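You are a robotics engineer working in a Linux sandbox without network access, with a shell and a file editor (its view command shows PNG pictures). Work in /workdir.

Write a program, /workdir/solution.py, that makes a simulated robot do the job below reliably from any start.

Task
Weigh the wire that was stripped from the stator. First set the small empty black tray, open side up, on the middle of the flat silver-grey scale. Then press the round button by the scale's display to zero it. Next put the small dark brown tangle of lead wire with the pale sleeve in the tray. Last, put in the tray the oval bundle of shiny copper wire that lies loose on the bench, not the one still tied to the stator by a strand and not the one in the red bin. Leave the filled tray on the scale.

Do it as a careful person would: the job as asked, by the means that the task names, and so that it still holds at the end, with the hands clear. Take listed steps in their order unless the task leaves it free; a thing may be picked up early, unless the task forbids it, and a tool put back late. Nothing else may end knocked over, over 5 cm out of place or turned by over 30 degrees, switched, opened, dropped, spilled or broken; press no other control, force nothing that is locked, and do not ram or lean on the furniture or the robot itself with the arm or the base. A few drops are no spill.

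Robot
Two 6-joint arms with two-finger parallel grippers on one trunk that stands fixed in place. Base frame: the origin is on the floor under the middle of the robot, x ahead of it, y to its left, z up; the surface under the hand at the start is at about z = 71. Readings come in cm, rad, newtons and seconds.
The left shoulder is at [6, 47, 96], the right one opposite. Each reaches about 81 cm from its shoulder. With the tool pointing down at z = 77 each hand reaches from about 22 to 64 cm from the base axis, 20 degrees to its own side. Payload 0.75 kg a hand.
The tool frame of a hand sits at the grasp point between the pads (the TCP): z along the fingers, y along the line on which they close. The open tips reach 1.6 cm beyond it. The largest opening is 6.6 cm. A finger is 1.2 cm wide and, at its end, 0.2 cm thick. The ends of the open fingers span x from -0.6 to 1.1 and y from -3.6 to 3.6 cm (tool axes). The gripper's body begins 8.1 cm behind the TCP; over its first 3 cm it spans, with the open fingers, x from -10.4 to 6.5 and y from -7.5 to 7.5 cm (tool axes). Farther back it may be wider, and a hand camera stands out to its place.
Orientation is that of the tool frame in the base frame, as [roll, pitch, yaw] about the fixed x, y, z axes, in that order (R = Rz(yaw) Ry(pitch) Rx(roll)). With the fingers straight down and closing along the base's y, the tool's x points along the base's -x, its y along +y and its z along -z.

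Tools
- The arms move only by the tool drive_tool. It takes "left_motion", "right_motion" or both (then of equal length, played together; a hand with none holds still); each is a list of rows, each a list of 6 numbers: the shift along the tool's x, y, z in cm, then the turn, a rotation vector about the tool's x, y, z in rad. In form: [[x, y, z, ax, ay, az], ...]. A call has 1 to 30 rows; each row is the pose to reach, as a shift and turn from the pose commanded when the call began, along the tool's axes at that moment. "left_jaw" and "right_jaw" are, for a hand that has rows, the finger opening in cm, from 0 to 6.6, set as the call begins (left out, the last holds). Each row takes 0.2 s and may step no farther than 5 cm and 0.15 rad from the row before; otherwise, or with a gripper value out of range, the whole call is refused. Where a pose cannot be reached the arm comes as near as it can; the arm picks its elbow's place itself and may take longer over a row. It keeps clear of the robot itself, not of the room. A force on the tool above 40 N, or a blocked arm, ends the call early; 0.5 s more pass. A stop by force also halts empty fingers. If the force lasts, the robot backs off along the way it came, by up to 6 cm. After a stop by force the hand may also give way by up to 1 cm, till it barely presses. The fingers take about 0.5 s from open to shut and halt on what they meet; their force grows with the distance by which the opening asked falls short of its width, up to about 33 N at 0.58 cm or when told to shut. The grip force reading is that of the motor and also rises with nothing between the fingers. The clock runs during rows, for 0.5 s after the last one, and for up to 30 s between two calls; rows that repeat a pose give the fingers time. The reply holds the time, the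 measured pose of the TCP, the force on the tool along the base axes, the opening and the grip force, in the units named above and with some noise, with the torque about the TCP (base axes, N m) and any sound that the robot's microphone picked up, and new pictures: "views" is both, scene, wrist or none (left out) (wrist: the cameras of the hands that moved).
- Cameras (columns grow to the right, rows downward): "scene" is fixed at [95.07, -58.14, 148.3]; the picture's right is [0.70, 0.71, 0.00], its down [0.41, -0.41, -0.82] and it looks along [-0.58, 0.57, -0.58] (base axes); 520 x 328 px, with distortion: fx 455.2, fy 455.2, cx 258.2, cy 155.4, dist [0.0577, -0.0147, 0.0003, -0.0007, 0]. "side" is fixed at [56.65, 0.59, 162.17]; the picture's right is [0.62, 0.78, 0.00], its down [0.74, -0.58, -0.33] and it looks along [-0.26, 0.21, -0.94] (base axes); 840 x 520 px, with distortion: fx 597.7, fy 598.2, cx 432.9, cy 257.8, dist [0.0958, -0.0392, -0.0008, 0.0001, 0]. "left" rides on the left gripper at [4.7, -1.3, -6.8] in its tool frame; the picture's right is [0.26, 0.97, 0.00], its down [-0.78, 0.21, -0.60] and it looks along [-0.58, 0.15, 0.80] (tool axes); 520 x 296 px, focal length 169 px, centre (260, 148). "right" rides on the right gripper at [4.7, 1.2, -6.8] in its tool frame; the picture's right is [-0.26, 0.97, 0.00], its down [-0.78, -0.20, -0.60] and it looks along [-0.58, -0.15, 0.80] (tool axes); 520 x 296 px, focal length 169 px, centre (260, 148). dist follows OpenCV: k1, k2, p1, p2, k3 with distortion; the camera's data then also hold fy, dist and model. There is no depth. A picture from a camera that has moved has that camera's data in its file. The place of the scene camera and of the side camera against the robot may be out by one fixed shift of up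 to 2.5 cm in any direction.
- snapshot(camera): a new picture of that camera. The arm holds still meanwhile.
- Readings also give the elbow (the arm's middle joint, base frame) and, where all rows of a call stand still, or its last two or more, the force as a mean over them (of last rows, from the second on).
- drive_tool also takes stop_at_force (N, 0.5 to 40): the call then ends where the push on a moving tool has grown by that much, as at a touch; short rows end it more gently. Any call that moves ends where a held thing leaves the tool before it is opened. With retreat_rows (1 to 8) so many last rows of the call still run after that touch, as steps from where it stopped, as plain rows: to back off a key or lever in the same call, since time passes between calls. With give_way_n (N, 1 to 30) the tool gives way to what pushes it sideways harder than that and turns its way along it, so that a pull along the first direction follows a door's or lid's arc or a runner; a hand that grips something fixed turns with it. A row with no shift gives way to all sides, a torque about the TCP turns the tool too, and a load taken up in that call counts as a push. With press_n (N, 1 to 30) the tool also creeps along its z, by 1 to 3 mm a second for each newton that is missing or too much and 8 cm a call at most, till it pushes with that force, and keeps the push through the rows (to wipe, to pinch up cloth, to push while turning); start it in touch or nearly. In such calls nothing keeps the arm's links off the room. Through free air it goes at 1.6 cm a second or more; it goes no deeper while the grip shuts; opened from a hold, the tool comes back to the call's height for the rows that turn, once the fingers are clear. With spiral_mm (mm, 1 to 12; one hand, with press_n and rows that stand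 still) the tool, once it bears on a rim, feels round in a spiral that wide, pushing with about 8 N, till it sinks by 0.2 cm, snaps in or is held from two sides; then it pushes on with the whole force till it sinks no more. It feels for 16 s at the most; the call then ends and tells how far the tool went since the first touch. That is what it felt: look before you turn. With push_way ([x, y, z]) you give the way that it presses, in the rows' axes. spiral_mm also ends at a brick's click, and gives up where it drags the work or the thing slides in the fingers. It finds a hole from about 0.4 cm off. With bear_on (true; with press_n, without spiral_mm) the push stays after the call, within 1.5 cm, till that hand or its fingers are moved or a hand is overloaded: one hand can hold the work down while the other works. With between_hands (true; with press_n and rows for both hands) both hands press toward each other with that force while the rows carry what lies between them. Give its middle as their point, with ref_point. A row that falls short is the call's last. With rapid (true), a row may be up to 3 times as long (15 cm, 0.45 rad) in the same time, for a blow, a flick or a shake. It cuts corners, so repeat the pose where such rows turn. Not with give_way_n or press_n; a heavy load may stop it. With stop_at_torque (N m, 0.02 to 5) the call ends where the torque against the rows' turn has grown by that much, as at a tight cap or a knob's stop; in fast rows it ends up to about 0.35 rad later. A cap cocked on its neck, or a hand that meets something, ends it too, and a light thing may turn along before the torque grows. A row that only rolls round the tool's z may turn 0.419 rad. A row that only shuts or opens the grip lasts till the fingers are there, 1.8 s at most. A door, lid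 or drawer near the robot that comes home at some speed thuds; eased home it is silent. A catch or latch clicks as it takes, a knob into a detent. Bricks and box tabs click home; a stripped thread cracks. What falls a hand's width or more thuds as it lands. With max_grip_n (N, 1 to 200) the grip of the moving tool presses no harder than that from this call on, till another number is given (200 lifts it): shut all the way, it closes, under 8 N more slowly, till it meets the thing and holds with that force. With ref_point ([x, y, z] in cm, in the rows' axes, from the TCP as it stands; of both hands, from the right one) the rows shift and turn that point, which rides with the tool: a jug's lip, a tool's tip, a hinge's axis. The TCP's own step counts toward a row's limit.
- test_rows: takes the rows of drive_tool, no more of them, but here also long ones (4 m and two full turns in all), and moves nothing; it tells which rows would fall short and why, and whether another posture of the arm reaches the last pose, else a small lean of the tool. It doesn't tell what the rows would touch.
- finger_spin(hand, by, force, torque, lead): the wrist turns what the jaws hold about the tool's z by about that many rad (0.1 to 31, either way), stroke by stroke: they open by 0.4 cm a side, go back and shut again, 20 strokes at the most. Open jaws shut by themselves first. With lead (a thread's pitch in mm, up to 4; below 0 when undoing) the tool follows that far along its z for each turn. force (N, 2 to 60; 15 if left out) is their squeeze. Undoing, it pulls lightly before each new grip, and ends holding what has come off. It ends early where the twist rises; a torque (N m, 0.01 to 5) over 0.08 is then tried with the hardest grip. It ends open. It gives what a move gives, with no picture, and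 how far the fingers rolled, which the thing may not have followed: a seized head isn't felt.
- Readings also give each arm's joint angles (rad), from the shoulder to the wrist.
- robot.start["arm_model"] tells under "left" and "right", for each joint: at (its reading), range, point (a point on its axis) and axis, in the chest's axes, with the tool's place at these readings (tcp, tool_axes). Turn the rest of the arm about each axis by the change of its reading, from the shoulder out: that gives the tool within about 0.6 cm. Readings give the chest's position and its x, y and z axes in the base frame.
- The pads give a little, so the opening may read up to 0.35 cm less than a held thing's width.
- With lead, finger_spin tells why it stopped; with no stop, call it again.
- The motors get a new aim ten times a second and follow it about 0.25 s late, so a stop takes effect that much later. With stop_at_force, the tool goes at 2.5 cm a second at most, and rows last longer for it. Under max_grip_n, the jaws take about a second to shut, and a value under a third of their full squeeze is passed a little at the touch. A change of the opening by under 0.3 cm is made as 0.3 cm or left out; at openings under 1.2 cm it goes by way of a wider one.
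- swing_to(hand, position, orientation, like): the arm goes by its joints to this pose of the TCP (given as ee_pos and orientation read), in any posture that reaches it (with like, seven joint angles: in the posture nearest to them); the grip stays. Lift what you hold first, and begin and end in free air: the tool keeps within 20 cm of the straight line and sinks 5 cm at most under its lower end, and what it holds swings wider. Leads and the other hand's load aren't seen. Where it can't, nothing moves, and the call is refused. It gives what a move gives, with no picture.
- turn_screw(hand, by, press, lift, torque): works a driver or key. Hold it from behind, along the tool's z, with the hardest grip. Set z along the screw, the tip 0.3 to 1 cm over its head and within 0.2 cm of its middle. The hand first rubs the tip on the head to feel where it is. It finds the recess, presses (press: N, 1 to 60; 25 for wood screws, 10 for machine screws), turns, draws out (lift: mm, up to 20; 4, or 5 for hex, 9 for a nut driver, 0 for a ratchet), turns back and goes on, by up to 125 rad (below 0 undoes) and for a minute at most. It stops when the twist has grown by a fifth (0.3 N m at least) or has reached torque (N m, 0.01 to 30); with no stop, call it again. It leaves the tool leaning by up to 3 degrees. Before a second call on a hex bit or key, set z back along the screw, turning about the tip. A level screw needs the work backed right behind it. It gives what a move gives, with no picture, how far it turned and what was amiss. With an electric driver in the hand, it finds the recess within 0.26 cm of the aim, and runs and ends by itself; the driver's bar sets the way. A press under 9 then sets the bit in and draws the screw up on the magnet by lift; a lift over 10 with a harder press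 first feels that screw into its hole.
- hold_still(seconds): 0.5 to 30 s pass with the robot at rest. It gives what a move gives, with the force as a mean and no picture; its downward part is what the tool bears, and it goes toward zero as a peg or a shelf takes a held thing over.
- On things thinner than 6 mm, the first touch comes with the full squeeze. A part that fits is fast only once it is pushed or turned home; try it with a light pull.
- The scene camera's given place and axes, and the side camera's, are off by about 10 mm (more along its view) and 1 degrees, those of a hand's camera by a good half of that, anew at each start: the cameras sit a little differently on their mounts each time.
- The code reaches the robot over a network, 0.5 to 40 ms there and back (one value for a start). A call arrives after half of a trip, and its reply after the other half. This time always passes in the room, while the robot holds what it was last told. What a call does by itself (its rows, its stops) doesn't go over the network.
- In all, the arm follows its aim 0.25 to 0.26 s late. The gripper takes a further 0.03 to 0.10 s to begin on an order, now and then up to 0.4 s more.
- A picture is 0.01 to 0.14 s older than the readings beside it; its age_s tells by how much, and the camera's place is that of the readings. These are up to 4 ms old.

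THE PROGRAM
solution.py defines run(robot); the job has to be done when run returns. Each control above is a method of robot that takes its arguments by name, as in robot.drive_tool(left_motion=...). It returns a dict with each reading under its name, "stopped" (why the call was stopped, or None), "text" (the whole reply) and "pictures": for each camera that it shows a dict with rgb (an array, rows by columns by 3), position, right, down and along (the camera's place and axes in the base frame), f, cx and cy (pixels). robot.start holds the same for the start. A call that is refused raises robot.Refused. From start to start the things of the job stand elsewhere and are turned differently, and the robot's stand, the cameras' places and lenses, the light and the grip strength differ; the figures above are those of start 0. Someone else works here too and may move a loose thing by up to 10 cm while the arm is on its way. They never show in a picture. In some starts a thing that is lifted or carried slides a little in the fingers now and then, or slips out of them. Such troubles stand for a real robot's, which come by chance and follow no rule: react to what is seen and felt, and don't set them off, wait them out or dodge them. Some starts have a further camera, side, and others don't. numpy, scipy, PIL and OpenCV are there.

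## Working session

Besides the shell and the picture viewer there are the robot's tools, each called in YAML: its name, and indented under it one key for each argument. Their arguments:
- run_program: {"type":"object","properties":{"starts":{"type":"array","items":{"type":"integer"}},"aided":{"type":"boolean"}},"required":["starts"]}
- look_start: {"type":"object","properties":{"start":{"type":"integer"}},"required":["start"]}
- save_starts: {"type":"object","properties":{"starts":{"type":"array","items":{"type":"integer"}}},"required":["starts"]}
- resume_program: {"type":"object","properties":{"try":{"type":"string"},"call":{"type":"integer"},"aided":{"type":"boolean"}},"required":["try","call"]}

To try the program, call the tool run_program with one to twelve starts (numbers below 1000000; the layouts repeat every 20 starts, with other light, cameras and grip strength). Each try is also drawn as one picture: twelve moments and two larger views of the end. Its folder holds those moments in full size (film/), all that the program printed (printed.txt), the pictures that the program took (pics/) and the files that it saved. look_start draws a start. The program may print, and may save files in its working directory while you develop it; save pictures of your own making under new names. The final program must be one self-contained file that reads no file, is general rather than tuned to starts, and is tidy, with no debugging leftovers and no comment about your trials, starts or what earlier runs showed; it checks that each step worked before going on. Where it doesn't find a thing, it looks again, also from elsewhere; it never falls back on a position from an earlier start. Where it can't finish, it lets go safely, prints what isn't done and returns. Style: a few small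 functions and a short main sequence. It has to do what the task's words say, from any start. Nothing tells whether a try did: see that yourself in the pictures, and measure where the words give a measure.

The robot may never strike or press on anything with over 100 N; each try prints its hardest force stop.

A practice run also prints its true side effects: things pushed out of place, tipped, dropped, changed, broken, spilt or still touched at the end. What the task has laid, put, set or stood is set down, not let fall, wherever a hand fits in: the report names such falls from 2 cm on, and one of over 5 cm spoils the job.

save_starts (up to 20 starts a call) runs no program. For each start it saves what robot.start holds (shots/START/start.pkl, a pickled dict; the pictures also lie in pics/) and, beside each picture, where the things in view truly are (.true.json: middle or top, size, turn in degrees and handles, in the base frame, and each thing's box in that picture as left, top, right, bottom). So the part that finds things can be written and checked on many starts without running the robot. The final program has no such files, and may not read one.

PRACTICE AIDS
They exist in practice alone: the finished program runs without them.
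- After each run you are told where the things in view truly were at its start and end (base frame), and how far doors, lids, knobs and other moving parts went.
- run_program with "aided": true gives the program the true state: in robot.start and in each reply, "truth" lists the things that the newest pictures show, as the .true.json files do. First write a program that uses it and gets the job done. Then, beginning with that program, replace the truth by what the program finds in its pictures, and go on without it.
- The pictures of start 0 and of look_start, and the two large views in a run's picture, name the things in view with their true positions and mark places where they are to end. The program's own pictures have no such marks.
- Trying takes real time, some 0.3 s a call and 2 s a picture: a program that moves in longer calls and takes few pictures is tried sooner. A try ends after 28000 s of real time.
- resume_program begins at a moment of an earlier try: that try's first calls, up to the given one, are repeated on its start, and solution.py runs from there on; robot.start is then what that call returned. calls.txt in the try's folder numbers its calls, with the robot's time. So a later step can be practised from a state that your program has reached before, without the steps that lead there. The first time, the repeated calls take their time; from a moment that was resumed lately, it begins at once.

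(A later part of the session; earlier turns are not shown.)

```bash
cd /workdir; cat dev/p2_motion.py; cat dev/n3.py
```

```text
# ---------------------------------------------------------------- the arms

OPEN = 6.6
TIP = np.array([0.42, 0.0, 1.52])  # middle of the fingers' ends, in the tool frame
JOINTS = [0, 1, 3, 4, 5, 6]
FRICTION = np.radians([0.1, 0.95, 0.35, 0.15, 0.15, 0.1])  # how far each joint trails its aim


class Failed(Exception):
    """A step didn't work."""


def pointing(yaw, pitch=0.0, roll=0.0):
    """Tool axes: fingers down and camera toward yaw, rolled about that line, then pitched forward."""
    return turn(UP * yaw) @ np.diag([-1.0, 1.0, -1.0]) @ turn([roll, 0, 0]) @ turn([0, -pitch, 0])


def camera_mount(views):
    """How far a hand's camera sits off its given place, from where it sees the ends of the open fingers, or None."""
    view = copy.copy(views[0])
    view.colour = np.mean([each.colour for each in views], axis=0)  # the ground blurs, the fingers stay
    corners = np.array([[1.44, 4.41, -1], [0.9, 3.4, 1.52], [0.9, 3.27, 1.52],
                        [-0.05, 3.27, 1.52], [-1.76, 3.7, -3.5]])
    pieces = [(a + share * (b - a), b - a, -side * GREY) for side in (1, -1)
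              for a, b in corners[[[0, 1], [2, 3], [3, 4]]] * [1, side, 1] for share in np.linspace(0.15, 0.85, 12)]
    points, tangents, mixes = edges = [np.array(part) for part in zip(*pieces)]
    across = np.cross(points - view.eye, tangents)
    across *= 0.15 / np.linalg.norm(across, axis=1, keepdims=True)
    shifts = lattice(*[np.arange(-2, 2.1, 0.2)] * 3, [0], [0], [0])
    high, low = (view.read(view.pixels(points + side * across - shifts[:, None, :3])) for side in (-1, 1))
    shift = shifts[np.nansum(np.clip(((high - low) * mixes).sum(axis=2), -0.3, 0.3), axis=1).argmax()]
    view = view.nudged(shift, view.eye)
    change, share = snap(view, edges, view.eye, [0.6, 0.6, 0.6, 0.008, 0.008, 0.008], (6, 3, 2))
    return shift + change if share > 0.9 else None


def finger_shapes(gap):
    """Points round each finger, in the tool frame."""
    sections = [(-0.05, 0.9, 0.15, 1.52), (-0.9, 1.45, 1.2, -1), (-1.8, 2.0, 3.3, -3.5), (-2.6, 2.4, 4.3, -6)]
    shape = np.array([(x, gap / 2 + y, z) for *xs, thick, z in sections for x in xs for y in (0, thick)])
    return shape, shape * [1, -1, 1]


BODY = np.vstack([lattice((-3.5, 0, 3.5), np.linspace(-7.5, 7.5, 7), (-8, -11, -14)),  # slide of the fingers
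                  lattice((-7, -10.4), (-3.3, 0, 3.3), (-8, -11, -14)),  # plate
                  lattice([6.5], (-3, 0, 3), (-6, -9, -12)),  # camera
                  lattice((-3.5, 3.5), (-3.5, 3.5), (-17, -20, -23))])  # wrist


class Hand:
    """One arm. Its poses are (position, rotation) pairs in the scale's frame."""

    def __init__(self, robot, side):
        self.robot, self.side, self.reply = robot, side, robot.start
        model, chest = robot.start["arm_model"][side], np.array(robot.start["chest position"])
        self.zero, self.limits, points, self.axes = (np.array(model[key])[JOINTS]
                                                     for key in ("at", "range", "point", "axis"))
        self.points, self.tcp, self.tool = points + chest, model["tcp"] + chest, np.transpose(model["tool_axes"])
        self.shoulder = self.points[1]
        self.limits += [0.025, -0.025]
        self.limits[[2, 4], 0] = 0.25  # elbow and wrist stay bent
        self.shift, self.twist = np.zeros(3), np.eye(3)  # from the pose that is read to the true one
        self.mount = None  # from the camera's given place on the hand to the true one, once that is known
        self.joints, self.lag = self.reading("joint angles")[JOINTS], np.zeros(6)  # what it was last aimed at
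        self.first_views = [self.view(robot.start["pictures"][side])]

    def reading(self, name):
        return np.array(self.reply[f"{self.side}_{name}"])

    def read_pose(self):
        return self.reading("ee_pos"), Rotation.from_euler("xyz", self.reading("orientation")).as_matrix()

    def pose(self):
        position, rotation = self.read_pose()
        return position + self.shift, self.twist @ rotation

    def effort(self, goal):
        """A cost for going and turning to a pose."""
        position, rotation = self.pose()
        return apart(position, goal[0]) / 50 + np.linalg.norm(turn_between(rotation, goal[1])) / 4

    def strain(self, pose):
        """A cost for stretching the arm: its friction then reads as a force large enough to stop it."""
        wrist = pose[0] - self.shift - 20 * self.twist.T @ pose[1][:, 2]
        return 0.2 * max(np.linalg.norm(wrist - self.shoulder) - 55, 0) ** 2

    def forward(self, joints):
        """Position, rotation and Jacobian of the tool at these joint angles, as they would be read."""
        rotation, offset, axes, points = np.eye(3), np.zeros(3), [], []
        for axis, point, angle in zip(self.axes, self.points, joints - self.zero):
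            axes.append(rotation @ axis)
            points.append(rotation @ point + offset)
            rotation = rotation @ turn(axis * angle)
            offset = points[-1] - rotation @ point
        position = rotation @ self.tcp + offset
        return position, rotation @ self.tool, np.hstack([np.cross(axes, position - points), axes]).T

    def solve(self, pose, joints=None):
        """Joint angles for a pose, and whether they reach it."""
        position, rotation = pose[0] - self.shift, self.twist.T @ pose[1]
        if joints is None:
            joints = np.array([0, 0, 1.6, 0, 1.5, 0.0])
            joints[0] = self.axes[0, 2] * np.arctan2(*(position - self.shoulder)[1::-1])
            joints[5] = np.sign(self.axes[5, 2]) * turn_between(self.forward(joints)[1], rotation)[2]
        for _ in range(25):
            here, axes, jacobian = self.forward(joints)
            error = np.r_[(position - here) / 30, turn_between(axes, rotation)]
            if abs(error).max() < 1e-4:
                return joints, True
            jacobian[:3] /= 30
            step = np.linalg.solve(jacobian.T @ jacobian + 1e-4 * np.eye(6), jacobian.T @ error)
            joints = np.clip(joints + step / max(1, abs(step).max() / 0.4), *self.limits.T)
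        return joints, False

    def reaches(self, pose):
        """Whether the arm gets to a pose with a little to spare in each joint."""
        joints, solved = self.solve(pose)
        return solved and abs(joints - self.limits.T).min() > 0.055

    def line(self, goal, bow=(0, 0, 0), pace=4.5):
        """Poses on the way to the goal, easing in and out and swerving by bow. The wrist turns where it has room."""
        position, rotation, jacobian = self.forward(self.joints)
        position, rotation = position + self.shift, self.twist @ rotation
        yaw = jacobian[5] @ (self.solve(goal)[0] - self.joints)
        tilt = turn_between(turn(UP * yaw) @ rotation, goal[1])
        length = np.linalg.norm(goal[0] - position) + 2 * np.linalg.norm(bow)
        count = int(1.6 * max(length / pace, np.linalg.norm(tilt + UP * yaw) / 0.13)) + 1
        return [(position + t * (goal[0] - position) + (1 - (2 * t - 1) ** 4) * np.array(bow),
                 turn(t * tilt) @ turn(UP * yaw * t) @ rotation)
                for t in 0.5 - 0.5 * np.cos(np.pi * np.arange(1, count + 1) / count)]

    def drive(self, rows, **options):
        try:
            self.reply = self.robot.drive_tool(**{f"{self.side}_motion": np.array(rows).tolist()}, **options)
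            trouble = self.reply["stopped"]
        except self.robot.Refused as refusal:
            trouble = str(refusal)
        if trouble:
            self.joints, self.lag = self.reading("joint angles")[JOINTS], np.zeros(6)
            raise Failed(trouble)

    def follow(self, poses, touching=False):
        """Drive through the poses, aiming each joint ahead by what its friction holds it back."""
        for first in range(0, len(poses), 29):
            origin, axes, _ = self.forward(self.joints + self.lag)
            rows = [np.zeros(6)]
            for pose in poses[first:first + 29]:
                before, self.joints = self.joints, self.solve(pose, self.joints)[0]
                change = self.joints - before
                self.lag = np.where(abs(change) > 6e-4, FRICTION * np.sign(change), self.lag)
                position, rotation, _ = self.forward(self.joints + self.lag)
                step = np.r_[(position - origin) @ axes, turn_between(axes, rotation) @ axes] - rows[-1]
                rows.append(rows[-1] + step / max(1, np.linalg.norm(step[:3]) / 4.9, np.linalg.norm(step[3:]) / 0.148))
            self.drive(rows[1:] + rows[-1:])
        if not touching:  # in free air, the next move makes up for what this one missed
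            self.joints = self.reading("joint angles")[JOINTS]

    def move(self, goal, within=1.0):
        """Go straight to a pose in free air, and correct a miss."""
        for _ in range(3):
            if np.linalg.norm(goal[0] - self.pose()[0]) > within:
                self.follow(self.line(goal, pace=2))

    def touch(self, goal):
        """Go gently to a pose at which the hand may bear on something."""
        self.follow(self.line(goal, pace=1), touching=True)

    def grip(self, gap):
        self.drive(np.zeros((5, 6)), **{f"{self.side}_jaw": float(min(gap, OPEN))})

    def view(self, picture):
        """The hand's picture in the tool frame."""
        position, rotation = self.read_pose()
        return View(picture).moved(rotation.T, position, np.zeros(3))

    def look(self):
        """A new picture in the scale's frame, without the fingers."""
        view = self.view(self.robot.snapshot(camera=self.side)["pictures"][self.side])
        if self.mount is None or len(self.first_views) < 3:
            self.first_views.append(view)
            self.mount = camera_mount(self.first_views)
        if self.mount is not None:
            view = view.nudged(self.mount, view.eye)
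        for finger in finger_shapes(self.reading("finger_gap")):
            view = view.without(np.vstack([finger + shift for shift in 0.25 * np.vstack([np.eye(3), -np.eye(3)])]))
        position, rotation = self.pose()
        return view.moved(rotation, np.zeros(3), position)

    def calibrate(self, view, true_view):
        """Correct the hand's pose by as much as its camera was off."""
        rotation, position = true_view.axes.T @ view.axes, self.pose()[0]
        self.shift = self.shift + rotation @ (position - view.eye) + true_view.eye - position
        self.twist = rotation @ self.twist
import sys; sys.path.insert(0,'dev')
from t_common import load,STARTS,time
import numpy as np
from multiprocessing import Pool
src=''.join(open(f'dev/{p}.py').read() for p in('p1_vision','p2_motion','p3_task'))
exec(src.replace('''        return best

    def travel''','''        self.least=least
        return best

    def travel'''))
class Rb:
    def __init__(s,st): s.start=st
def desc(b,p):
    if p is None: return 'NONE'
    h=p[0]; w=lambda q:np.linalg.norm(q[0]-h.shift-20*h.twist.T@q[1][:,2]-h.shoulder)
    return '%s c%.1f p%.2f w%.0f/%.0f'%(h.side[0],b.least,np.arccos(-p[1][1][2,2]),w(p[1]),w(p[2]))
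def job(i):
    s,T=load(i); out=[]; rng=np.random.default_rng(i)
    for k in range(4):
      b=Bench(Rb(s)); row=[]
      for h in b.hands: h.twist=turn(np.radians(rng.normal(size=3)*2.5)*(k>0)); h.shift=rng.normal(size=3)*[.5,.5,.1]*(k>0)
      for name in 'tray','tangle','bundle':
        TT={n:p.copy() for n,p in T.items()}
        if name!='tray': TT['tray']=np.array([*placed(PAN,T['scale']),T['scale'][3]+np.pi/2])
        if k>1:
          while True:
            a=rng.uniform(0,6.28); TT[name][:2]=T[name][:2]+10*np.array([np.cos(a),np.sin(a)])
            if not(within(TT[name][:3],T['scale'],np.array([11,8.5])+(9 if name=='tray' else 4)) or apart(TT[name],T['stator'])<14 or TT[name][0]>T['scale'][0]+(4 if name=='tray' else 8)): break
        b.things.update(TT); p=b.plan(name,TT[name]); row.append(desc(b,p))
        if name=='tray' and p and p[2][0][2]<74.5:
            R=p[2][1]@p[1][1].T; t=np.r_[R@(TT[name][:3]-p[1][0])+p[2][0],TT[name][3]+np.arctan2(R[1,0],R[0,0])]
            b.things['tray']=t; p=b.plan(name,t); row[-1]+=' STAGE-> '+desc(b,p)
      out.append(f'{i} {k} pan {placed(PAN,T["scale"])[:2].round()} '+' | '.join(row))
    return out
if __name__=='__main__':
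    for o in Pool(2).imap(job,range(20)): print('\n'.join(o))
```

```bash
cd /workdir; cat dev/p1_vision.py; cat dev/t_common.py
```

```text
"""Weigh the stripped wire: tray onto the scale, zero it, then the lead tangle and the copper bundle into the tray.

Lengths are cm and angles rad. A pose is (x, y, z, yaw), with z at the thing's foot. All places are kept in one
frame that is fixed to the scale; every camera and both hands are calibrated against the scale's outline.
"""
import collections
import contextlib
import copy
import itertools

import cv2
import numpy as np
from scipy import ndimage
from scipy.optimize import least_squares
from scipy.spatial import ConvexHull
from scipy.spatial.transform import Rotation

BENCH = 71.0
DECK = BENCH + 1.8
UP = np.array([0.0, 0.0, 1.0])
PAN = np.array([1.8, 0.0, 0.0])  # middle of the weighing area; the scale's x points away from its display
DISPLAY = np.array([-8.6, 0.0, 0.0])
BUTTON = np.array([-8.6, -5.5, 0.25])
TRAY = np.array([7.5, 6.5, 3.0])  # half length, half width, height
WALL = 0.38
ZONE = np.array([43.0, 12.0, BENCH]), np.array([20.0, 48.0])  # middle and half size of the bench within reach

# Mixes of log red, green and blue.
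GREY = np.array([1, 1, 1], np.float32) / 3
CREAM = np.array([-1, 2, -1], np.float32)
RED = np.array([1, -1, 0], np.float32)
WARM = np.array([1, 0, -1], np.float32)
YELLOW = np.array([-0.5, 1.5, -1], np.float32)
CELL = 0.15  # of the plans in which wire is looked for


# ---------------------------------------------------------------- geometry

def turn(vector):
    return cv2.Rodrigues(np.array(vector, float))[0]


def turn_between(start, end):
    return Rotation.from_matrix(end @ start.T).as_rotvec()


def placed(points, pose):
    """Carry points from a thing's own frame to where the thing stands."""
    return np.asarray(points) @ turn(UP * pose[3]).T + pose[:3]


def apart(a, b):
    return np.hypot(a[0] - b[0], a[1] - b[1])


def lattice(*axes):
    return np.array(list(itertools.product(*axes)), float)


def outline(half_x, half_y, radius, step, middle=(0, 0, 0)):
    """Points and outward normals round a level rectangle with rounded corners."""
    x, y = half_x - radius, half_y - radius
    spots = [(s * x, t, s, 0) for s in (1, -1) for t in np.arange(step / 2 - y, y, step)]
    spots += [(t, s * y, 0, s) for s in (1, -1) for t in np.arange(step / 2 - x, x, step)]
    for angle in (np.arange(12) + 0.5) * np.pi / 6 if radius else ():
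        c, s = np.cos(angle), np.sin(angle)
        spots.append((np.sign(c) * x, np.sign(s) * y, c, s))
    core, normals = (np.pad(part, ((0, 0), (0, 1))) for part in np.hsplit(np.array(spots), 2))
    return core + radius * normals + middle, normals


# ---------------------------------------------------------------- pictures

class View:
    """A picture in log colours, with its camera. Hidden pixels are NaN."""

    def __init__(self, picture):
        self.eye = np.array(picture["position"], float)
        self.axes = np.array([picture[key] for key in ("right", "down", "along")], float)
        self.focal = np.array([picture["f"], picture.get("fy", picture["f"])])
        self.centre = np.array([picture["cx"], picture["cy"]])
        self.dist = picture.get("dist", np.zeros(5))
        self.colour = np.log(picture["rgb"].astype(np.float32) + 10)

    def moved(self, rotation, old, new):
        """The same picture, its camera turned about the point `old`, which is then shifted to `new`."""
        view = copy.copy(self)
        view.eye, view.axes = rotation @ (self.eye - old) + new, self.axes @ rotation.T
        return view

    def nudged(self, change, pivot):
        """The same for a shift and a turn about the pivot, given as six numbers."""
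        return self.moved(turn(change[3:]), pivot, pivot + change[:3])

    def pixels(self, points):
        local = (points - self.eye) @ self.axes.T
        flat = local[..., :2] / np.maximum(local[..., 2:], 0.1)
        square = np.minimum((flat ** 2).sum(-1, keepdims=True), 2)
        return flat * (1 + self.dist[0] * square + self.dist[1] * square ** 2) * self.focal + self.centre

    def read(self, pixels):
        return cv2.remap(self.colour, pixels.astype(np.float32), None, cv2.INTER_LINEAR, borderValue=(np.nan,) * 3)

    def without(self, points):
        """The same picture with the convex thing that has these corners hidden."""
        view = copy.copy(self)
        corners = cv2.convexHull(self.pixels(points).astype(np.int32))
        view.colour = cv2.fillConvexPoly(self.colour.copy(), corners, (np.nan,) * 3)
        return view

    def plan(self, middle, reach, cell):
        """The level plane round a point as seen from straight above, and the place of each of its cells."""
        x, y = (np.arange(-count, count + 1) * cell for count in np.rint(np.ones(2) * reach / cell))
        grid = np.stack(np.broadcast_arrays(middle[0] + x[:, None], middle[1] + y, middle[2]), -1)
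        return self.read(self.pixels(grid)), grid


def blurred(image, cells):
    return cv2.GaussianBlur(image.astype(np.float32), (0, 0), cells)


def shaped(image, operation, across):
    """A morphological operation on a plan, with a disc that is so many cm across."""
    disc = cv2.getStructuringElement(cv2.MORPH_ELLIPSE, (int(across / CELL) | 1,) * 2)
    return cv2.morphologyEx(image.astype(np.float32), operation, disc)


def search(view, tests, middle, reach, degrees, cell=0.4):
    """The pose that best passes the tests, and its score from -1 to 1.

    A test is (points, others, mix): in that mix of colours, each point is to be higher than its partner.
    """
    size, margin = 2 * np.rint(np.ones(2) * reach / cell).astype(int) + 1, round(15 / cell)
    layers = [[view.plan(middle + UP * side[0, 2], reach + margin * cell, cell)[0] @ mix for side in sides]
              for *sides, mix in tests]
    best = (None, -np.inf)
    for yaw in np.radians(degrees):
        total = np.zeros(size, np.float32)
        for (*sides, _), (first, second) in zip(tests, layers):
            high, low = (np.rint((side @ turn(UP * yaw).T)[:, :2] / cell).astype(int) + margin for side in sides)
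            for (i, j), (k, m) in zip(high, low):
                step = first[i:i + size[0], j:j + size[1]] - second[k:k + size[0], m:m + size[1]]
                total += np.clip(cv2.patchNaNs(step, 0), -1, 1)
        total /= sum(len(test[0]) for test in tests)
        if total.max() > best[1]:
            shift = (np.array(np.unravel_index(total.argmax(), total.shape)) - size // 2) * cell
            best = (np.array([*(middle[:2] + shift), middle[2], yaw]), total.max())
    return best


def snap(view, edges, pivot, spread, reaches=(6, 4, 2, 2)):
    """Shift and turn the camera about the pivot till a model's edges lie on those of the picture.

    edges is (points, tangents, mixes): in its mix of colours, each edge is lower to the right of its tangent.
    Returns the shift and turn, and the share of the edges that fit.
    """
    points, tangents, mixes = edges
    change, spread = np.zeros(6), np.array(spread)

    def seen(change, points=points):
        return view.nudged(change, pivot).pixels(points)

    for reach in reaches:
        start = seen(change)
        across = (seen(change, points + 0.01 * tangents) - start) @ [[0, 1], [-1, 0]]
        across /= np.linalg.norm(across, axis=1, keepdims=True) + 1e-9
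        steps = np.arange(-reach - 1, reach + 1.1, 0.25)
        profile = (view.read(start[:, None] + steps[:, None] * across[:, None]) * mixes[:, None]).sum(axis=2)
        drop, steps = np.nan_to_num(profile[:, :-8] - profile[:, 8:]), steps[4:-4]
        peak = np.argmax(drop * (1 - 0.4 * (steps / reach) ** 2), axis=1)
        visible = np.isfinite(profile).all(axis=1)
        weight = np.clip(drop[np.arange(len(peak)), peak] / 0.1, 0, 1) * visible * (abs(steps[peak]) < reach)

        def misses(change):
            return ((seen(change) - start) * across).sum(axis=1) - steps[peak]

        change = least_squares(lambda c: np.r_[weight * misses(c) / (0.15 * reach + 0.2), c / spread],
                               change, loss="cauchy", x_scale=spread).x
    return change, np.sum((abs(misses(change)) < 1) & (weight > 0.3)) / max(visible.sum(), 0.3 * len(points))


# ---------------------------------------------------------------- finding things

def scale_edges(scale):
    """Outline, display and button. The far end is told from the wood by its hue, since lamps glare on it."""
    parts = outline(11, 8.5, 2, 0.7), outline(1.2, 3.1, 0, 0.4, DISPLAY), outline(0.9, 0.9, 0.9, 1, BUTTON - 0.1 * UP)
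    points, normals = (np.vstack(part) for part in zip(*parts))
    mixes = np.select([points[:, :1] > 10, points[:, 2:] > 0], [-WARM, -GREY], GREY)
    return placed(points, scale), np.cross(UP, normals) @ turn(UP * scale[3]).T, mixes


def find_scale(view, middle, reach, degrees=range(0, 360, 5)):
    """A bright plate with a greenish display and a dark button."""
    rim, out = outline(11, 8.5, 2, 1.5)
    rim, out = rim[rim[:, 0] < 9], out[rim[:, 0] < 9]
    panel, beside = outline(1.2, 3.1, 0, 1.2, DISPLAY)
    knob, around = outline(0.9, 0.9, 0.9, 1, BUTTON)
    tests = [(rim - 0.8 * out, rim + 0.8 * out, GREY * 8), (panel - 0.5 * beside, panel + 0.7 * beside, CREAM * 15),
             (knob + 0.7 * around, knob - 0.4 * around, GREY * 5)]
    scale, score = search(view, tests, middle, reach, degrees)
    change, share = snap(view, scale_edges(scale), scale[:3], [1, 1, 1.5, 0.03, 0.03, 0.1], (8, 6, 4, 2, 2))
    return scale - [change[0], change[1], 0, change[5]] if score > 0.5 and share > 0.7 else None


def registered(view, scale, spread):
    """The view with its camera moved so that the scale lies where it should, or None if that isn't seen nearby."""
    seen = find_scale(view, scale[:3], 8, np.degrees(scale[3]) + np.arange(-12, 13, 3))
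    starts = [view] if seen is None else [view, view.moved(turn(UP * (scale[3] - seen[3])), seen[:3], scale[:3])]
    fits = [(start, *snap(start, scale_edges(scale), start.eye, spread, (first, 8, 6, 4, 2, 2)))
            for start in starts for first in (8, 16)]
    view, change, share = max(fits, key=lambda fit: fit[2])
    return view.nudged(change, view.eye) if share > 0.8 else None


def tray_edges(tray, eye):
    """The top edge of each wall's dark face: the inner or the outer one, whichever is turned to the camera."""
    points, normals = outline(TRAY[0], TRAY[1], 1.2, 0.5, UP * TRAY[2])
    points, normals = placed(points, tray), normals @ turn(UP * tray[3]).T
    outer = ((eye - points) * normals).sum(axis=1, keepdims=True) > 0
    return points - WALL * normals * ~outer, np.cross(UP, normals), np.where(outer, GREY, -GREY)


def find_tray(view, middle, reach):
    """Four walls that are darker than both the floor within and the ground without."""
    wall, out = outline(TRAY[0] - 0.35, TRAY[1] - 0.35, 1, 1.5, UP * 1.5)
    tests = [(wall + 2.4 * out, wall, GREY * 2), (wall - 2.4 * out, wall, GREY * 2)]
    tray, score = search(view, tests, middle, reach, range(0, 180, 4))
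    edges, rim = tray_edges(tray, view.eye), tray[:3] + UP * TRAY[2]
    fits = [snap(view, edges, rim, [1, 1, 0.6, 0.03, 0.03, 0.1], (first, 6, 4, 2, 2)) for first in (6, 12, 20)]
    change, share = max(fits, key=lambda fit: fit[1] - 0.04 * abs(fit[0][2]))
    return tray - [change[0], change[1], 0, change[5]] if score > 0.35 and share > 0.82 else None


def find_stator(view, middle, reach):
    """An upright ring whose two cream winding frames stand out from its steel core and from the bench."""
    tests, hub = [], 8 * UP
    for x, z in (1.6, 7.3), (5.0, 6.7), (7.5, 4.5), (8.2, 1.5), (8.2, -1.5), (7.5, -4.5), (5.0, -6.7), (1.6, -7.3):
        frame = lattice((-x, x), (-3.8, 3.8), [z])
        tests.append((hub + frame, hub + frame * [1.35, 1, 1.35], YELLOW * 8 + GREY * 2))
        tests += [(hub + frame, hub + frame * [1.1, share, 1.1], YELLOW * 12) for share in (0.1, 0.45) if z > 0]
    view = copy.copy(view)
    view.colour = blurred(view.colour, 1)
    stator, score = search(view, tests, middle, reach, range(0, 180, 6), cell=0.6)
    return stator if score > 0.38 else None


def oval(points, eye, half_height):
    """Pose, length and width of the lying oval thing whose outline covers these points of its middle plane."""
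    middle = points.mean(axis=0)
    share = half_height / (eye - middle)[2]
    slant = share * (eye - middle)[:2]  # a slanting view stretches the outline and shifts it away
    squares, axes = np.linalg.eigh(4 * np.cov(points[:, :2].T, bias=True) - np.outer(slant, slant))
    width, length = 2 * np.sqrt(np.maximum(squares * (1 - share ** 2), 0))
    return np.array([*(middle + np.r_[share * slant, -half_height]), np.arctan2(*axes[::-1, 1])]), length, width


def balanced_plan(view, middle, reach):
    """A plan with the colour of the dark bench mat taken out, its grid, and where it is hidden."""
    plan, grid = view.plan(middle, reach, CELL)
    hidden = np.isnan(plan[..., 0])
    seen = plan[~hidden]
    mat = np.median(seen[seen @ GREY <= np.quantile(seen @ GREY, 0.6)], axis=0) if len(seen) else 0
    return np.nan_to_num(plan - mat), grid, hidden


def copper(plan):
    dull, glaring = (plan @ RED > 0.25) & (plan @ WARM > 0.45), (plan @ RED > 0.15) & (plan @ GREY > 0.3)
    return shaped(shaped((dull | glaring) & (plan @ CREAM < -0.1), cv2.MORPH_CLOSE, 1.2), cv2.MORPH_OPEN, 2) > 0


def find_bundle(view, middle, reach):
    """The loose bundle is a copper oval of 10 by 5 cm; the ball that hangs on the stator is a third smaller."""
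    plan, grid, hidden = balanced_plan(view, middle + 2.3 * UP, reach + 6)
    labels, count = ndimage.label(copper(plan))
    cut = set(labels[ndimage.binary_dilation(hidden, border_value=1)])
    ovals = [oval(grid[labels == k], view.eye, 2.3) for k in range(1, count + 1) if k not in cut]
    return next((pose for pose, length, width in ovals if 9.1 < length < 13 and 45 < length * width < 80), None)


def wire_and_sleeve(plan):
    """How much each cell looks like the tangle's dark maroon wire, and whether it is of a short pale sleeve."""
    grey, cream = blurred(plan @ GREY, 0.12 / CELL), blurred(plan @ CREAM, 0.25 / CELL)
    ground = cv2.resize(ndimage.median_filter(cream[::5, ::5], 11), cream.shape[::-1])
    maroon, dark = np.minimum(ground, 0.03) - cream, shaped(grey, cv2.MORPH_BLACKHAT, 4)
    wire = np.clip(np.min([maroon / 0.1, dark / 0.45, (0.6 - blurred(plan @ WARM, 0.2 / CELL)) / 0.2], axis=0), 0, 1)
    labels, _ = ndimage.label(shaped(shaped(grey, cv2.MORPH_TOPHAT, 2) > 0.3, cv2.MORPH_OPEN, 0.6))
    area, tint = (np.bincount(labels.ravel(), weights)[labels] * CELL ** 2 for weights in (None, cream.ravel()))
    return wire, (labels > 0) & (0.8 < area) & (area < 5.2) & (tint > -0.01 * area) & (maroon < 0.03)


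def find_tangle(view, middle, reach):
    """The tangle is a small patch of wire together with the sleeve that it touches, if that isn't underneath."""
    plan, grid, hidden = balanced_plan(view, middle + 1.3 * UP, reach + 4)
    free = shaped(copper(plan) | hidden, cv2.MORPH_DILATE, 1.3) == 0
    wire, sleeve = (part * free for part in wire_and_sleeve(plan))
    likeness = blurred(wire, 0.6 / CELL) * (0.5 + 0.5 * shaped(blurred(sleeve, 0.4 / CELL), cv2.MORPH_DILATE, 5))
    seed = np.unravel_index(likeness.argmax(), likeness.shape)
    near = np.linalg.norm(grid - grid[seed], axis=2) < 3.8
    labels, _ = ndimage.label(shaped(near & ((wire > 0.4) | sleeve), cv2.MORPH_CLOSE, 0.9))
    if likeness[seed] < 0.38 or not labels[seed]:
        return None
    pose, length, width = oval(grid[labels == labels[seed]], view.eye, 1.3)
    return pose if 2.8 < length < 7.5 and 1.4 < width < 5 else None


def shows_zero(view, scale):
    """Whether the display's text is as short as "0 g"; the tray's weight takes twice the width."""
    display, _ = view.moved(turn(-UP * scale[3]), scale[:3], np.zeros(3)).plan(DISPLAY, np.array([0.8, 2.8]), 0.05)
    ink = (display @ GREY).min(axis=0)
    columns = np.flatnonzero(ink < (ink.min() + np.median(display @ GREY)) / 2)
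    return columns.size > 0 and 2.1 < 0.05 * np.ptp(columns) < 2.95
import sys,pickle,json,glob,time; sys.path.insert(0,'dev')
from p1_vision import *
np.set_printoptions(precision=2,suppress=True,linewidth=200)
STARTS=list(range(20))+list(range(100,120))+list(range(5020,5040))
def load(i):
    s=pickle.load(open(f'shots/{i}/start.pkl','rb')); T={}
    for j in (i,i%20,i%20+100,i%20+5020):
      for f in glob.glob(f'shots/{j}/pics/*.true.json'):
        for t in json.load(open(f))['things']: T.setdefault(t['name'],t)
    def pose(n,z,dy=0): return np.array([*T[n]['centre'][:2],z,np.radians(T[n]['yaw']+dy)])
    return s,dict(scale=pose('scrap scale',DECK,90),tray=pose('small tray',71),tangle=pose('lead wire tangle',71),bundle=pose('finished copper bundle',71),stator=pose('nearly stripped stator',71))
def wrap(a,p=np.pi): return (a+p/2)%p-p/2
def reg_start(s,T,cam):
    v=View(s['pictures'][cam]); c,sh=snap(v,scale_edges(T['scale']),v.eye,[2,2,2,.015,.015,.015],(20,14,10,6,4,2,2))
    return v.moved(turn(c[3:]),v.eye,v.eye+c[:3]),sh
def reg_start(s,T,cam):
    v=View(s['pictures'][cam])
    p=find_scale(v,T['scale'],6,np.degrees(T['scale'][3])+np.arange(-9,10,3))
    if p is None: return None,0
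    v=v.moved(turn(UP*(T['scale'][3]-p[3])),p[:3],T['scale'][:3])
    c,sh=snap(v,scale_edges(T['scale']),T['scale'][:3],[1,1,1.5,.015,.015,.05] if cam in('scene','side') else [1,1,1,.06,.06,.05],(8,6,4,2,2))
    return v.moved(turn(c[3:]),T['scale'][:3],T['scale'][:3]+c[:3]),sh
def show(p): return np.clip(np.exp(np.nan_to_num(p))-10,0,255).astype(np.uint8)
def grey(a,k): return np.repeat(np.clip(128+np.nan_to_num(a)*k,0,255).astype(np.uint8)[...,None],3,2)
def sheet(ims,n,name='dev/v.png'):
    ims=list(ims)
    while len(ims)%n: ims.append(ims[0]*0)
    cv2.imwrite(name,np.vstack([np.hstack(ims[i:i+n]) for i in range(0,len(ims),n)])[:,:,::-1])
```

```bash
cd /workdir; time python dev/n3.py 2>&1 | tail -85
```

```text
0 0 pan [43. 13.] l c1.1 p0.25 w54/42 | l c2.0 p0.20 w39/51 | l c2.0 p0.20 w47/51
0 1 pan [43. 13.] l c1.2 p0.25 w55/44 | l c2.0 p0.20 w40/53 | l c2.0 p0.20 w48/52
0 2 pan [43. 13.] l c2.4 p0.00 w52/55 | l c2.2 p0.20 w34/51 | l c1.8 p0.25 w37/51
0 3 pan [43. 13.] r c10.4 p0.00 w43/49 STAGE-> l c0.6 p0.00 w55/54 | l c2.2 p0.25 w41/50 | l c2.2 p0.25 w37/51
1 0 pan [48.  8.] r c3.0 p0.50 w50/58 | l c2.2 p0.20 w43/54 | l c2.1 p0.20 w54/54
1 1 pan [48.  8.] r c2.3 p0.50 w49/57 | l c2.2 p0.20 w43/54 | l c2.2 p0.20 w54/54
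1 2 pan [48.  8.] r c10.2 p0.00 w48/48 STAGE-> r c10.3 p0.00 w47/47 | l c2.6 p0.00 w39/55 | l c1.7 p0.25 w48/55
1 3 pan [48.  8.] r c3.5 p0.50 w51/58 | l c2.2 p0.20 w34/54 | l c1.7 p0.25 w45/54
2 0 pan [43.  3.] r c0.4 p0.25 w41/55 | l c2.0 p0.20 w43/54 | l c9.0 p0.47 w53/50
2 1 pan [43.  3.] r c0.4 p0.25 w41/55 | l c2.0 p0.20 w43/55 | l c9.6 p0.40 w51/54
2 2 pan [43.  3.] r c0.7 p0.25 w35/54 | l c2.1 p0.20 w33/54 | l c1.6 p0.00 w42/56
2 3 pan [43.  3.] r c0.7 p0.00 w37/56 | l c2.0 p0.20 w33/55 | l c1.6 p0.25 w39/55
3 0 pan [48.  8.] r c2.7 p0.50 w40/57 | l c2.0 p0.20 w47/53 | l c7.7 p0.63 w51/50
3 1 pan [48.  8.] r c2.6 p0.50 w40/57 | l c2.0 p0.20 w48/55 | l c7.7 p0.63 w51/50
3 2 pan [48.  8.] r c2.8 p0.50 w46/57 | l c28.6 p0.40 w51/54 | l c1.6 p0.00 w45/56
3 3 pan [48.  8.] r c2.0 p0.50 w30/56 | l c2.2 p0.20 w44/54 | l c3.5 p0.25 w43/53
4 0 pan [48.  3.] r c1.2 p0.25 w41/57 | l c2.6 p0.00 w43/56 | l c3.3 p0.20 w55/55
4 1 pan [48.  3.] r c1.4 p0.25 w41/57 | l c2.1 p0.20 w42/55 | l c3.0 p0.20 w52/55
4 2 pan [48.  3.] r c0.5 p0.25 w50/55 | l c2.7 p0.32 w39/55 | l c1.9 p0.25 w51/56
4 3 pan [48.  3.] r c0.4 p0.25 w49/55 | l c2.7 p0.32 w32/55 | l c2.7 p0.32 w46/54
5 0 pan [48.  8.] r c3.1 p0.50 w38/57 | l c2.4 p0.20 w42/53 | l c3.2 p0.25 w53/53
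5 1 pan [48.  8.] r c2.5 p0.50 w43/57 | l c2.4 p0.20 w42/54 | l c3.2 p0.25 w53/53
5 2 pan [48.  8.] r c3.0 p0.50 w39/57 | l c2.6 p0.20 w45/53 | l c2.0 p0.25 w43/52
5 3 pan [48.  8.] r c2.6 p0.50 w42/57 | l c2.6 p0.20 w43/53 | l c1.9 p0.25 w46/53
6 0 pan [43. 13.] l c2.4 p0.50 w55/39 | l c1.9 p0.25 w44/51 | l c1.7 p0.25 w47/51
6 1 pan [43. 13.] l c2.7 p0.50 w56/39 | l c1.9 p0.25 w43/51 | l c1.7 p0.25 w47/51
6 2 pan [43. 13.] r c10.4 p0.00 w52/45 STAGE-> l c1.1 p0.25 w55/44 | l c2.1 p0.25 w47/54 | l c1.9 p0.20 w45/54
6 3 pan [43. 13.] r c10.3 p0.00 w46/46 STAGE-> l c1.1 p0.25 w54/43 | l c1.9 p0.25 w37/52 | l c1.3 p0.00 w44/53
7 0 pan [43.  3.] r c0.4 p0.25 w48/53 | l c2.1 p0.20 w45/53 | l c1.2 p0.00 w49/56
7 1 pan [43.  3.] r c0.4 p0.25 w49/53 | l c2.1 p0.20 w45/53 | l c1.1 p0.00 w49/56
7 2 pan [43.  3.] r c0.3 p0.00 w52/55 | l c2.3 p0.20 w37/55 | l c4.4 p0.20 w44/54
7 3 pan [43.  3.] r c1.0 p0.25 w36/52 | l c2.2 p0.20 w36/53 | l c4.5 p0.20 w44/54
8 0 pan [43.  8.] r c1.6 p0.25 w54/57 | l c2.1 p0.25 w37/53 | l c8.8 p0.47 w51/47
8 1 pan [43.  8.] r c1.8 p0.25 w54/57 | l c2.1 p0.25 w35/52 | l c8.8 p0.47 w49/45
8 2 pan [43.  8.] l c1.2 p0.25 w54/45 | l c2.0 p0.25 w43/53 | l c2.6 p0.32 w38/51
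8 3 pan [43.  8.] r c1.0 p0.25 w47/57 | l c2.3 p0.25 w34/55 | l c3.1 p0.32 w38/53
9 0 pan [48.  8.] r c3.0 p0.50 w49/58 | l c2.0 p0.20 w40/53 | l c1.3 p0.00 w51/56
9 1 pan [48.  8.] l c2.4 p0.50 w56/55 | l c1.9 p0.25 w39/55 | l c1.1 p0.00 w48/55
9 2 pan [48.  8.] r c10.4 p0.00 w46/48 STAGE-> r c10.3 p0.00 w48/48 | l c2.2 p0.20 w42/55 | l c1.5 p0.00 w49/56
9 3 pan [48.  8.] r c2.3 p0.50 w35/57 | l c2.2 p0.20 w37/53 | l c1.9 p0.32 w47/54
10 0 pan [43. -2.] r c0.3 p0.00 w47/52 | l c2.5 p0.32 w41/54 | l c4.1 p0.20 w52/56
10 1 pan [43. -2.] r c0.3 p0.00 w47/53 | l c2.5 p0.32 w42/55 | l c4.4 p0.20 w53/56
10 2 pan [43. -2.] r c0.4 p0.00 w38/53 | l c2.3 p0.32 w51/55 | l c1.9 p0.25 w44/56
10 3 pan [43. -2.] r c0.5 p0.00 w45/52 | l c2.7 p0.32 w32/54 | l c1.9 p0.25 w46/56
11 0 pan [43.  8.] r c1.6 p0.50 w40/55 | l c1.7 p0.25 w45/55 | l c2.9 p0.50 w52/55
11 1 pan [43.  8.] r c1.7 p0.50 w40/55 | l c1.7 p0.25 w45/54 | l c2.9 p0.50 w52/55
11 2 pan [43.  8.] r c1.6 p0.25 w49/57 | l c1.9 p0.25 w49/55 | l c1.1 p0.00 w45/55
11 3 pan [43.  8.] r c1.7 p0.50 w51/55 | l c1.9 p0.25 w44/54 | l c1.1 p0.00 w45/54
12 0 pan [48.  3.] r c1.3 p0.25 w40/57 | l c2.9 p0.32 w44/55 | l c3.8 p0.32 w53/55
12 1 pan [48.  3.] r c1.4 p0.25 w40/57 | l c3.1 p0.32 w43/56 | l c3.8 p0.32 w53/55
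12 2 pan [48.  3.] r c1.8 p0.50 w46/55 | l c2.9 p0.25 w36/54 | l c2.5 p0.32 w48/55
12 3 pan [48.  3.] r c0.7 p0.25 w46/55 | l c2.7 p0.00 w38/55 | l c4.5 p0.25 w45/55
13 0 pan [43.  3.] r c0.4 p0.00 w49/56 | l c1.7 p0.20 w40/54 | l c2.9 p0.25 w52/53
13 1 pan [43.  3.] r c0.4 p0.25 w53/54 | l c1.7 p0.20 w39/54 | l c2.9 p0.25 w52/53
13 2 pan [43.  3.] r c0.4 p0.25 w44/54 | l c3.0 p0.32 w30/51 | l c1.8 p0.20 w42/52
13 3 pan [43.  3.] r c0.4 p0.00 w39/56 | l c1.9 p0.20 w41/54 | l c4.3 p0.32 w40/54
14 0 pan [43.  8.] r c1.5 p0.25 w53/57 | l c2.0 p0.25 w45/53 | l c6.4 p0.47 w47/46
14 1 pan [43.  8.] r c0.8 p0.25 w52/56 | l c2.0 p0.25 w42/51 | l c6.5 p0.47 w45/48
14 2 pan [43.  8.] r c2.2 p0.50 w49/56 | l c5.1 p0.32 w43/52 | l c1.5 p0.00 w43/55
14 3 pan [43.  8.] r c1.9 p0.50 w36/55 | l c1.8 p0.25 w48/52 | l c1.5 p0.00 w40/53
15 0 pan [48.  8.] r c2.6 p0.50 w46/57 | l c2.3 p0.20 w49/54 | l c1.3 p0.00 w51/56
15 1 pan [48.  8.] r c3.4 p0.50 w33/58 | l c2.3 p0.20 w49/53 | l c1.1 p0.00 w50/55
15 2 pan [48.  8.] l c2.2 p0.00 w58/53 | l c2.7 p0.25 w37/56 | l c6.2 p0.32 w43/53
15 3 pan [48.  8.] l c2.8 p0.00 w58/53 | l c2.5 p0.20 w46/54 | l c1.4 p0.00 w49/56
16 0 pan [43.  3.] r c0.5 p0.25 w46/53 | l c2.1 p0.20 w48/53 | l c1.2 p0.00 w49/56
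16 1 pan [43.  3.] r c0.2 p0.00 w40/54 | l c2.1 p0.20 w47/53 | l c1.0 p0.00 w48/55
16 2 pan [43.  3.] r c0.5 p0.25 w52/55 | l c19.9 p0.50 w53/55 | l c2.7 p0.32 w40/54
16 3 pan [43.  3.] r c0.2 p0.00 w36/55 | l c2.2 p0.20 w40/52 | l c1.7 p0.00 w45/55
17 0 pan [43.  3.] r c0.4 p0.25 w49/53 | l c2.3 p0.20 w43/53 | l c1.3 p0.00 w49/56
17 1 pan [43.  3.] r c0.5 p0.25 w49/54 | l c2.3 p0.20 w43/54 | l c1.4 p0.25 w53/54
17 2 pan [43.  3.] r c0.3 p0.00 w35/55 | l c2.3 p0.25 w36/55 | l c1.2 p0.00 w44/55
17 3 pan [43.  3.] r c0.6 p0.25 w44/53 | l c2.2 p0.20 w50/54 | l c1.7 p0.00 w45/56
18 0 pan [43.  3.] r c0.4 p0.25 w47/53 | l c1.9 p0.20 w46/53 | l c1.2 p0.00 w49/56
18 1 pan [43.  3.] r c0.4 p0.25 w47/53 | l c1.9 p0.20 w46/53 | l c1.2 p0.00 w49/56
18 2 pan [43.  3.] r c0.3 p0.00 w43/55 | l c40.8 p0.32 w51/53 | l c1.4 p0.25 w41/53
18 3 pan [43.  3.] r c0.2 p0.00 w34/54 | l c38.4 p0.32 w53/53 | l c5.9 p0.20 w47/54
19 0 pan [43.  3.] r c0.7 p0.25 w38/54 | l c2.3 p0.20 w40/53 | l c2.1 p0.25 w52/53
19 1 pan [43.  3.] r c0.7 p0.00 w41/56 | l c2.4 p0.20 w40/53 | l c2.1 p0.25 w52/53
19 2 pan [43.  3.] r c1.1 p0.25 w36/55 | l c2.2 p0.20 w47/54 | l c1.6 p0.00 w45/56
19 3 pan [43.  3.] r c2.1 p0.50 w30/51 | l c3.6 p0.32 w27/51 | l c1.4 p0.00 w41/55
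real	0m38.289s
user	1m13.747s
sys	0m0.366s
```

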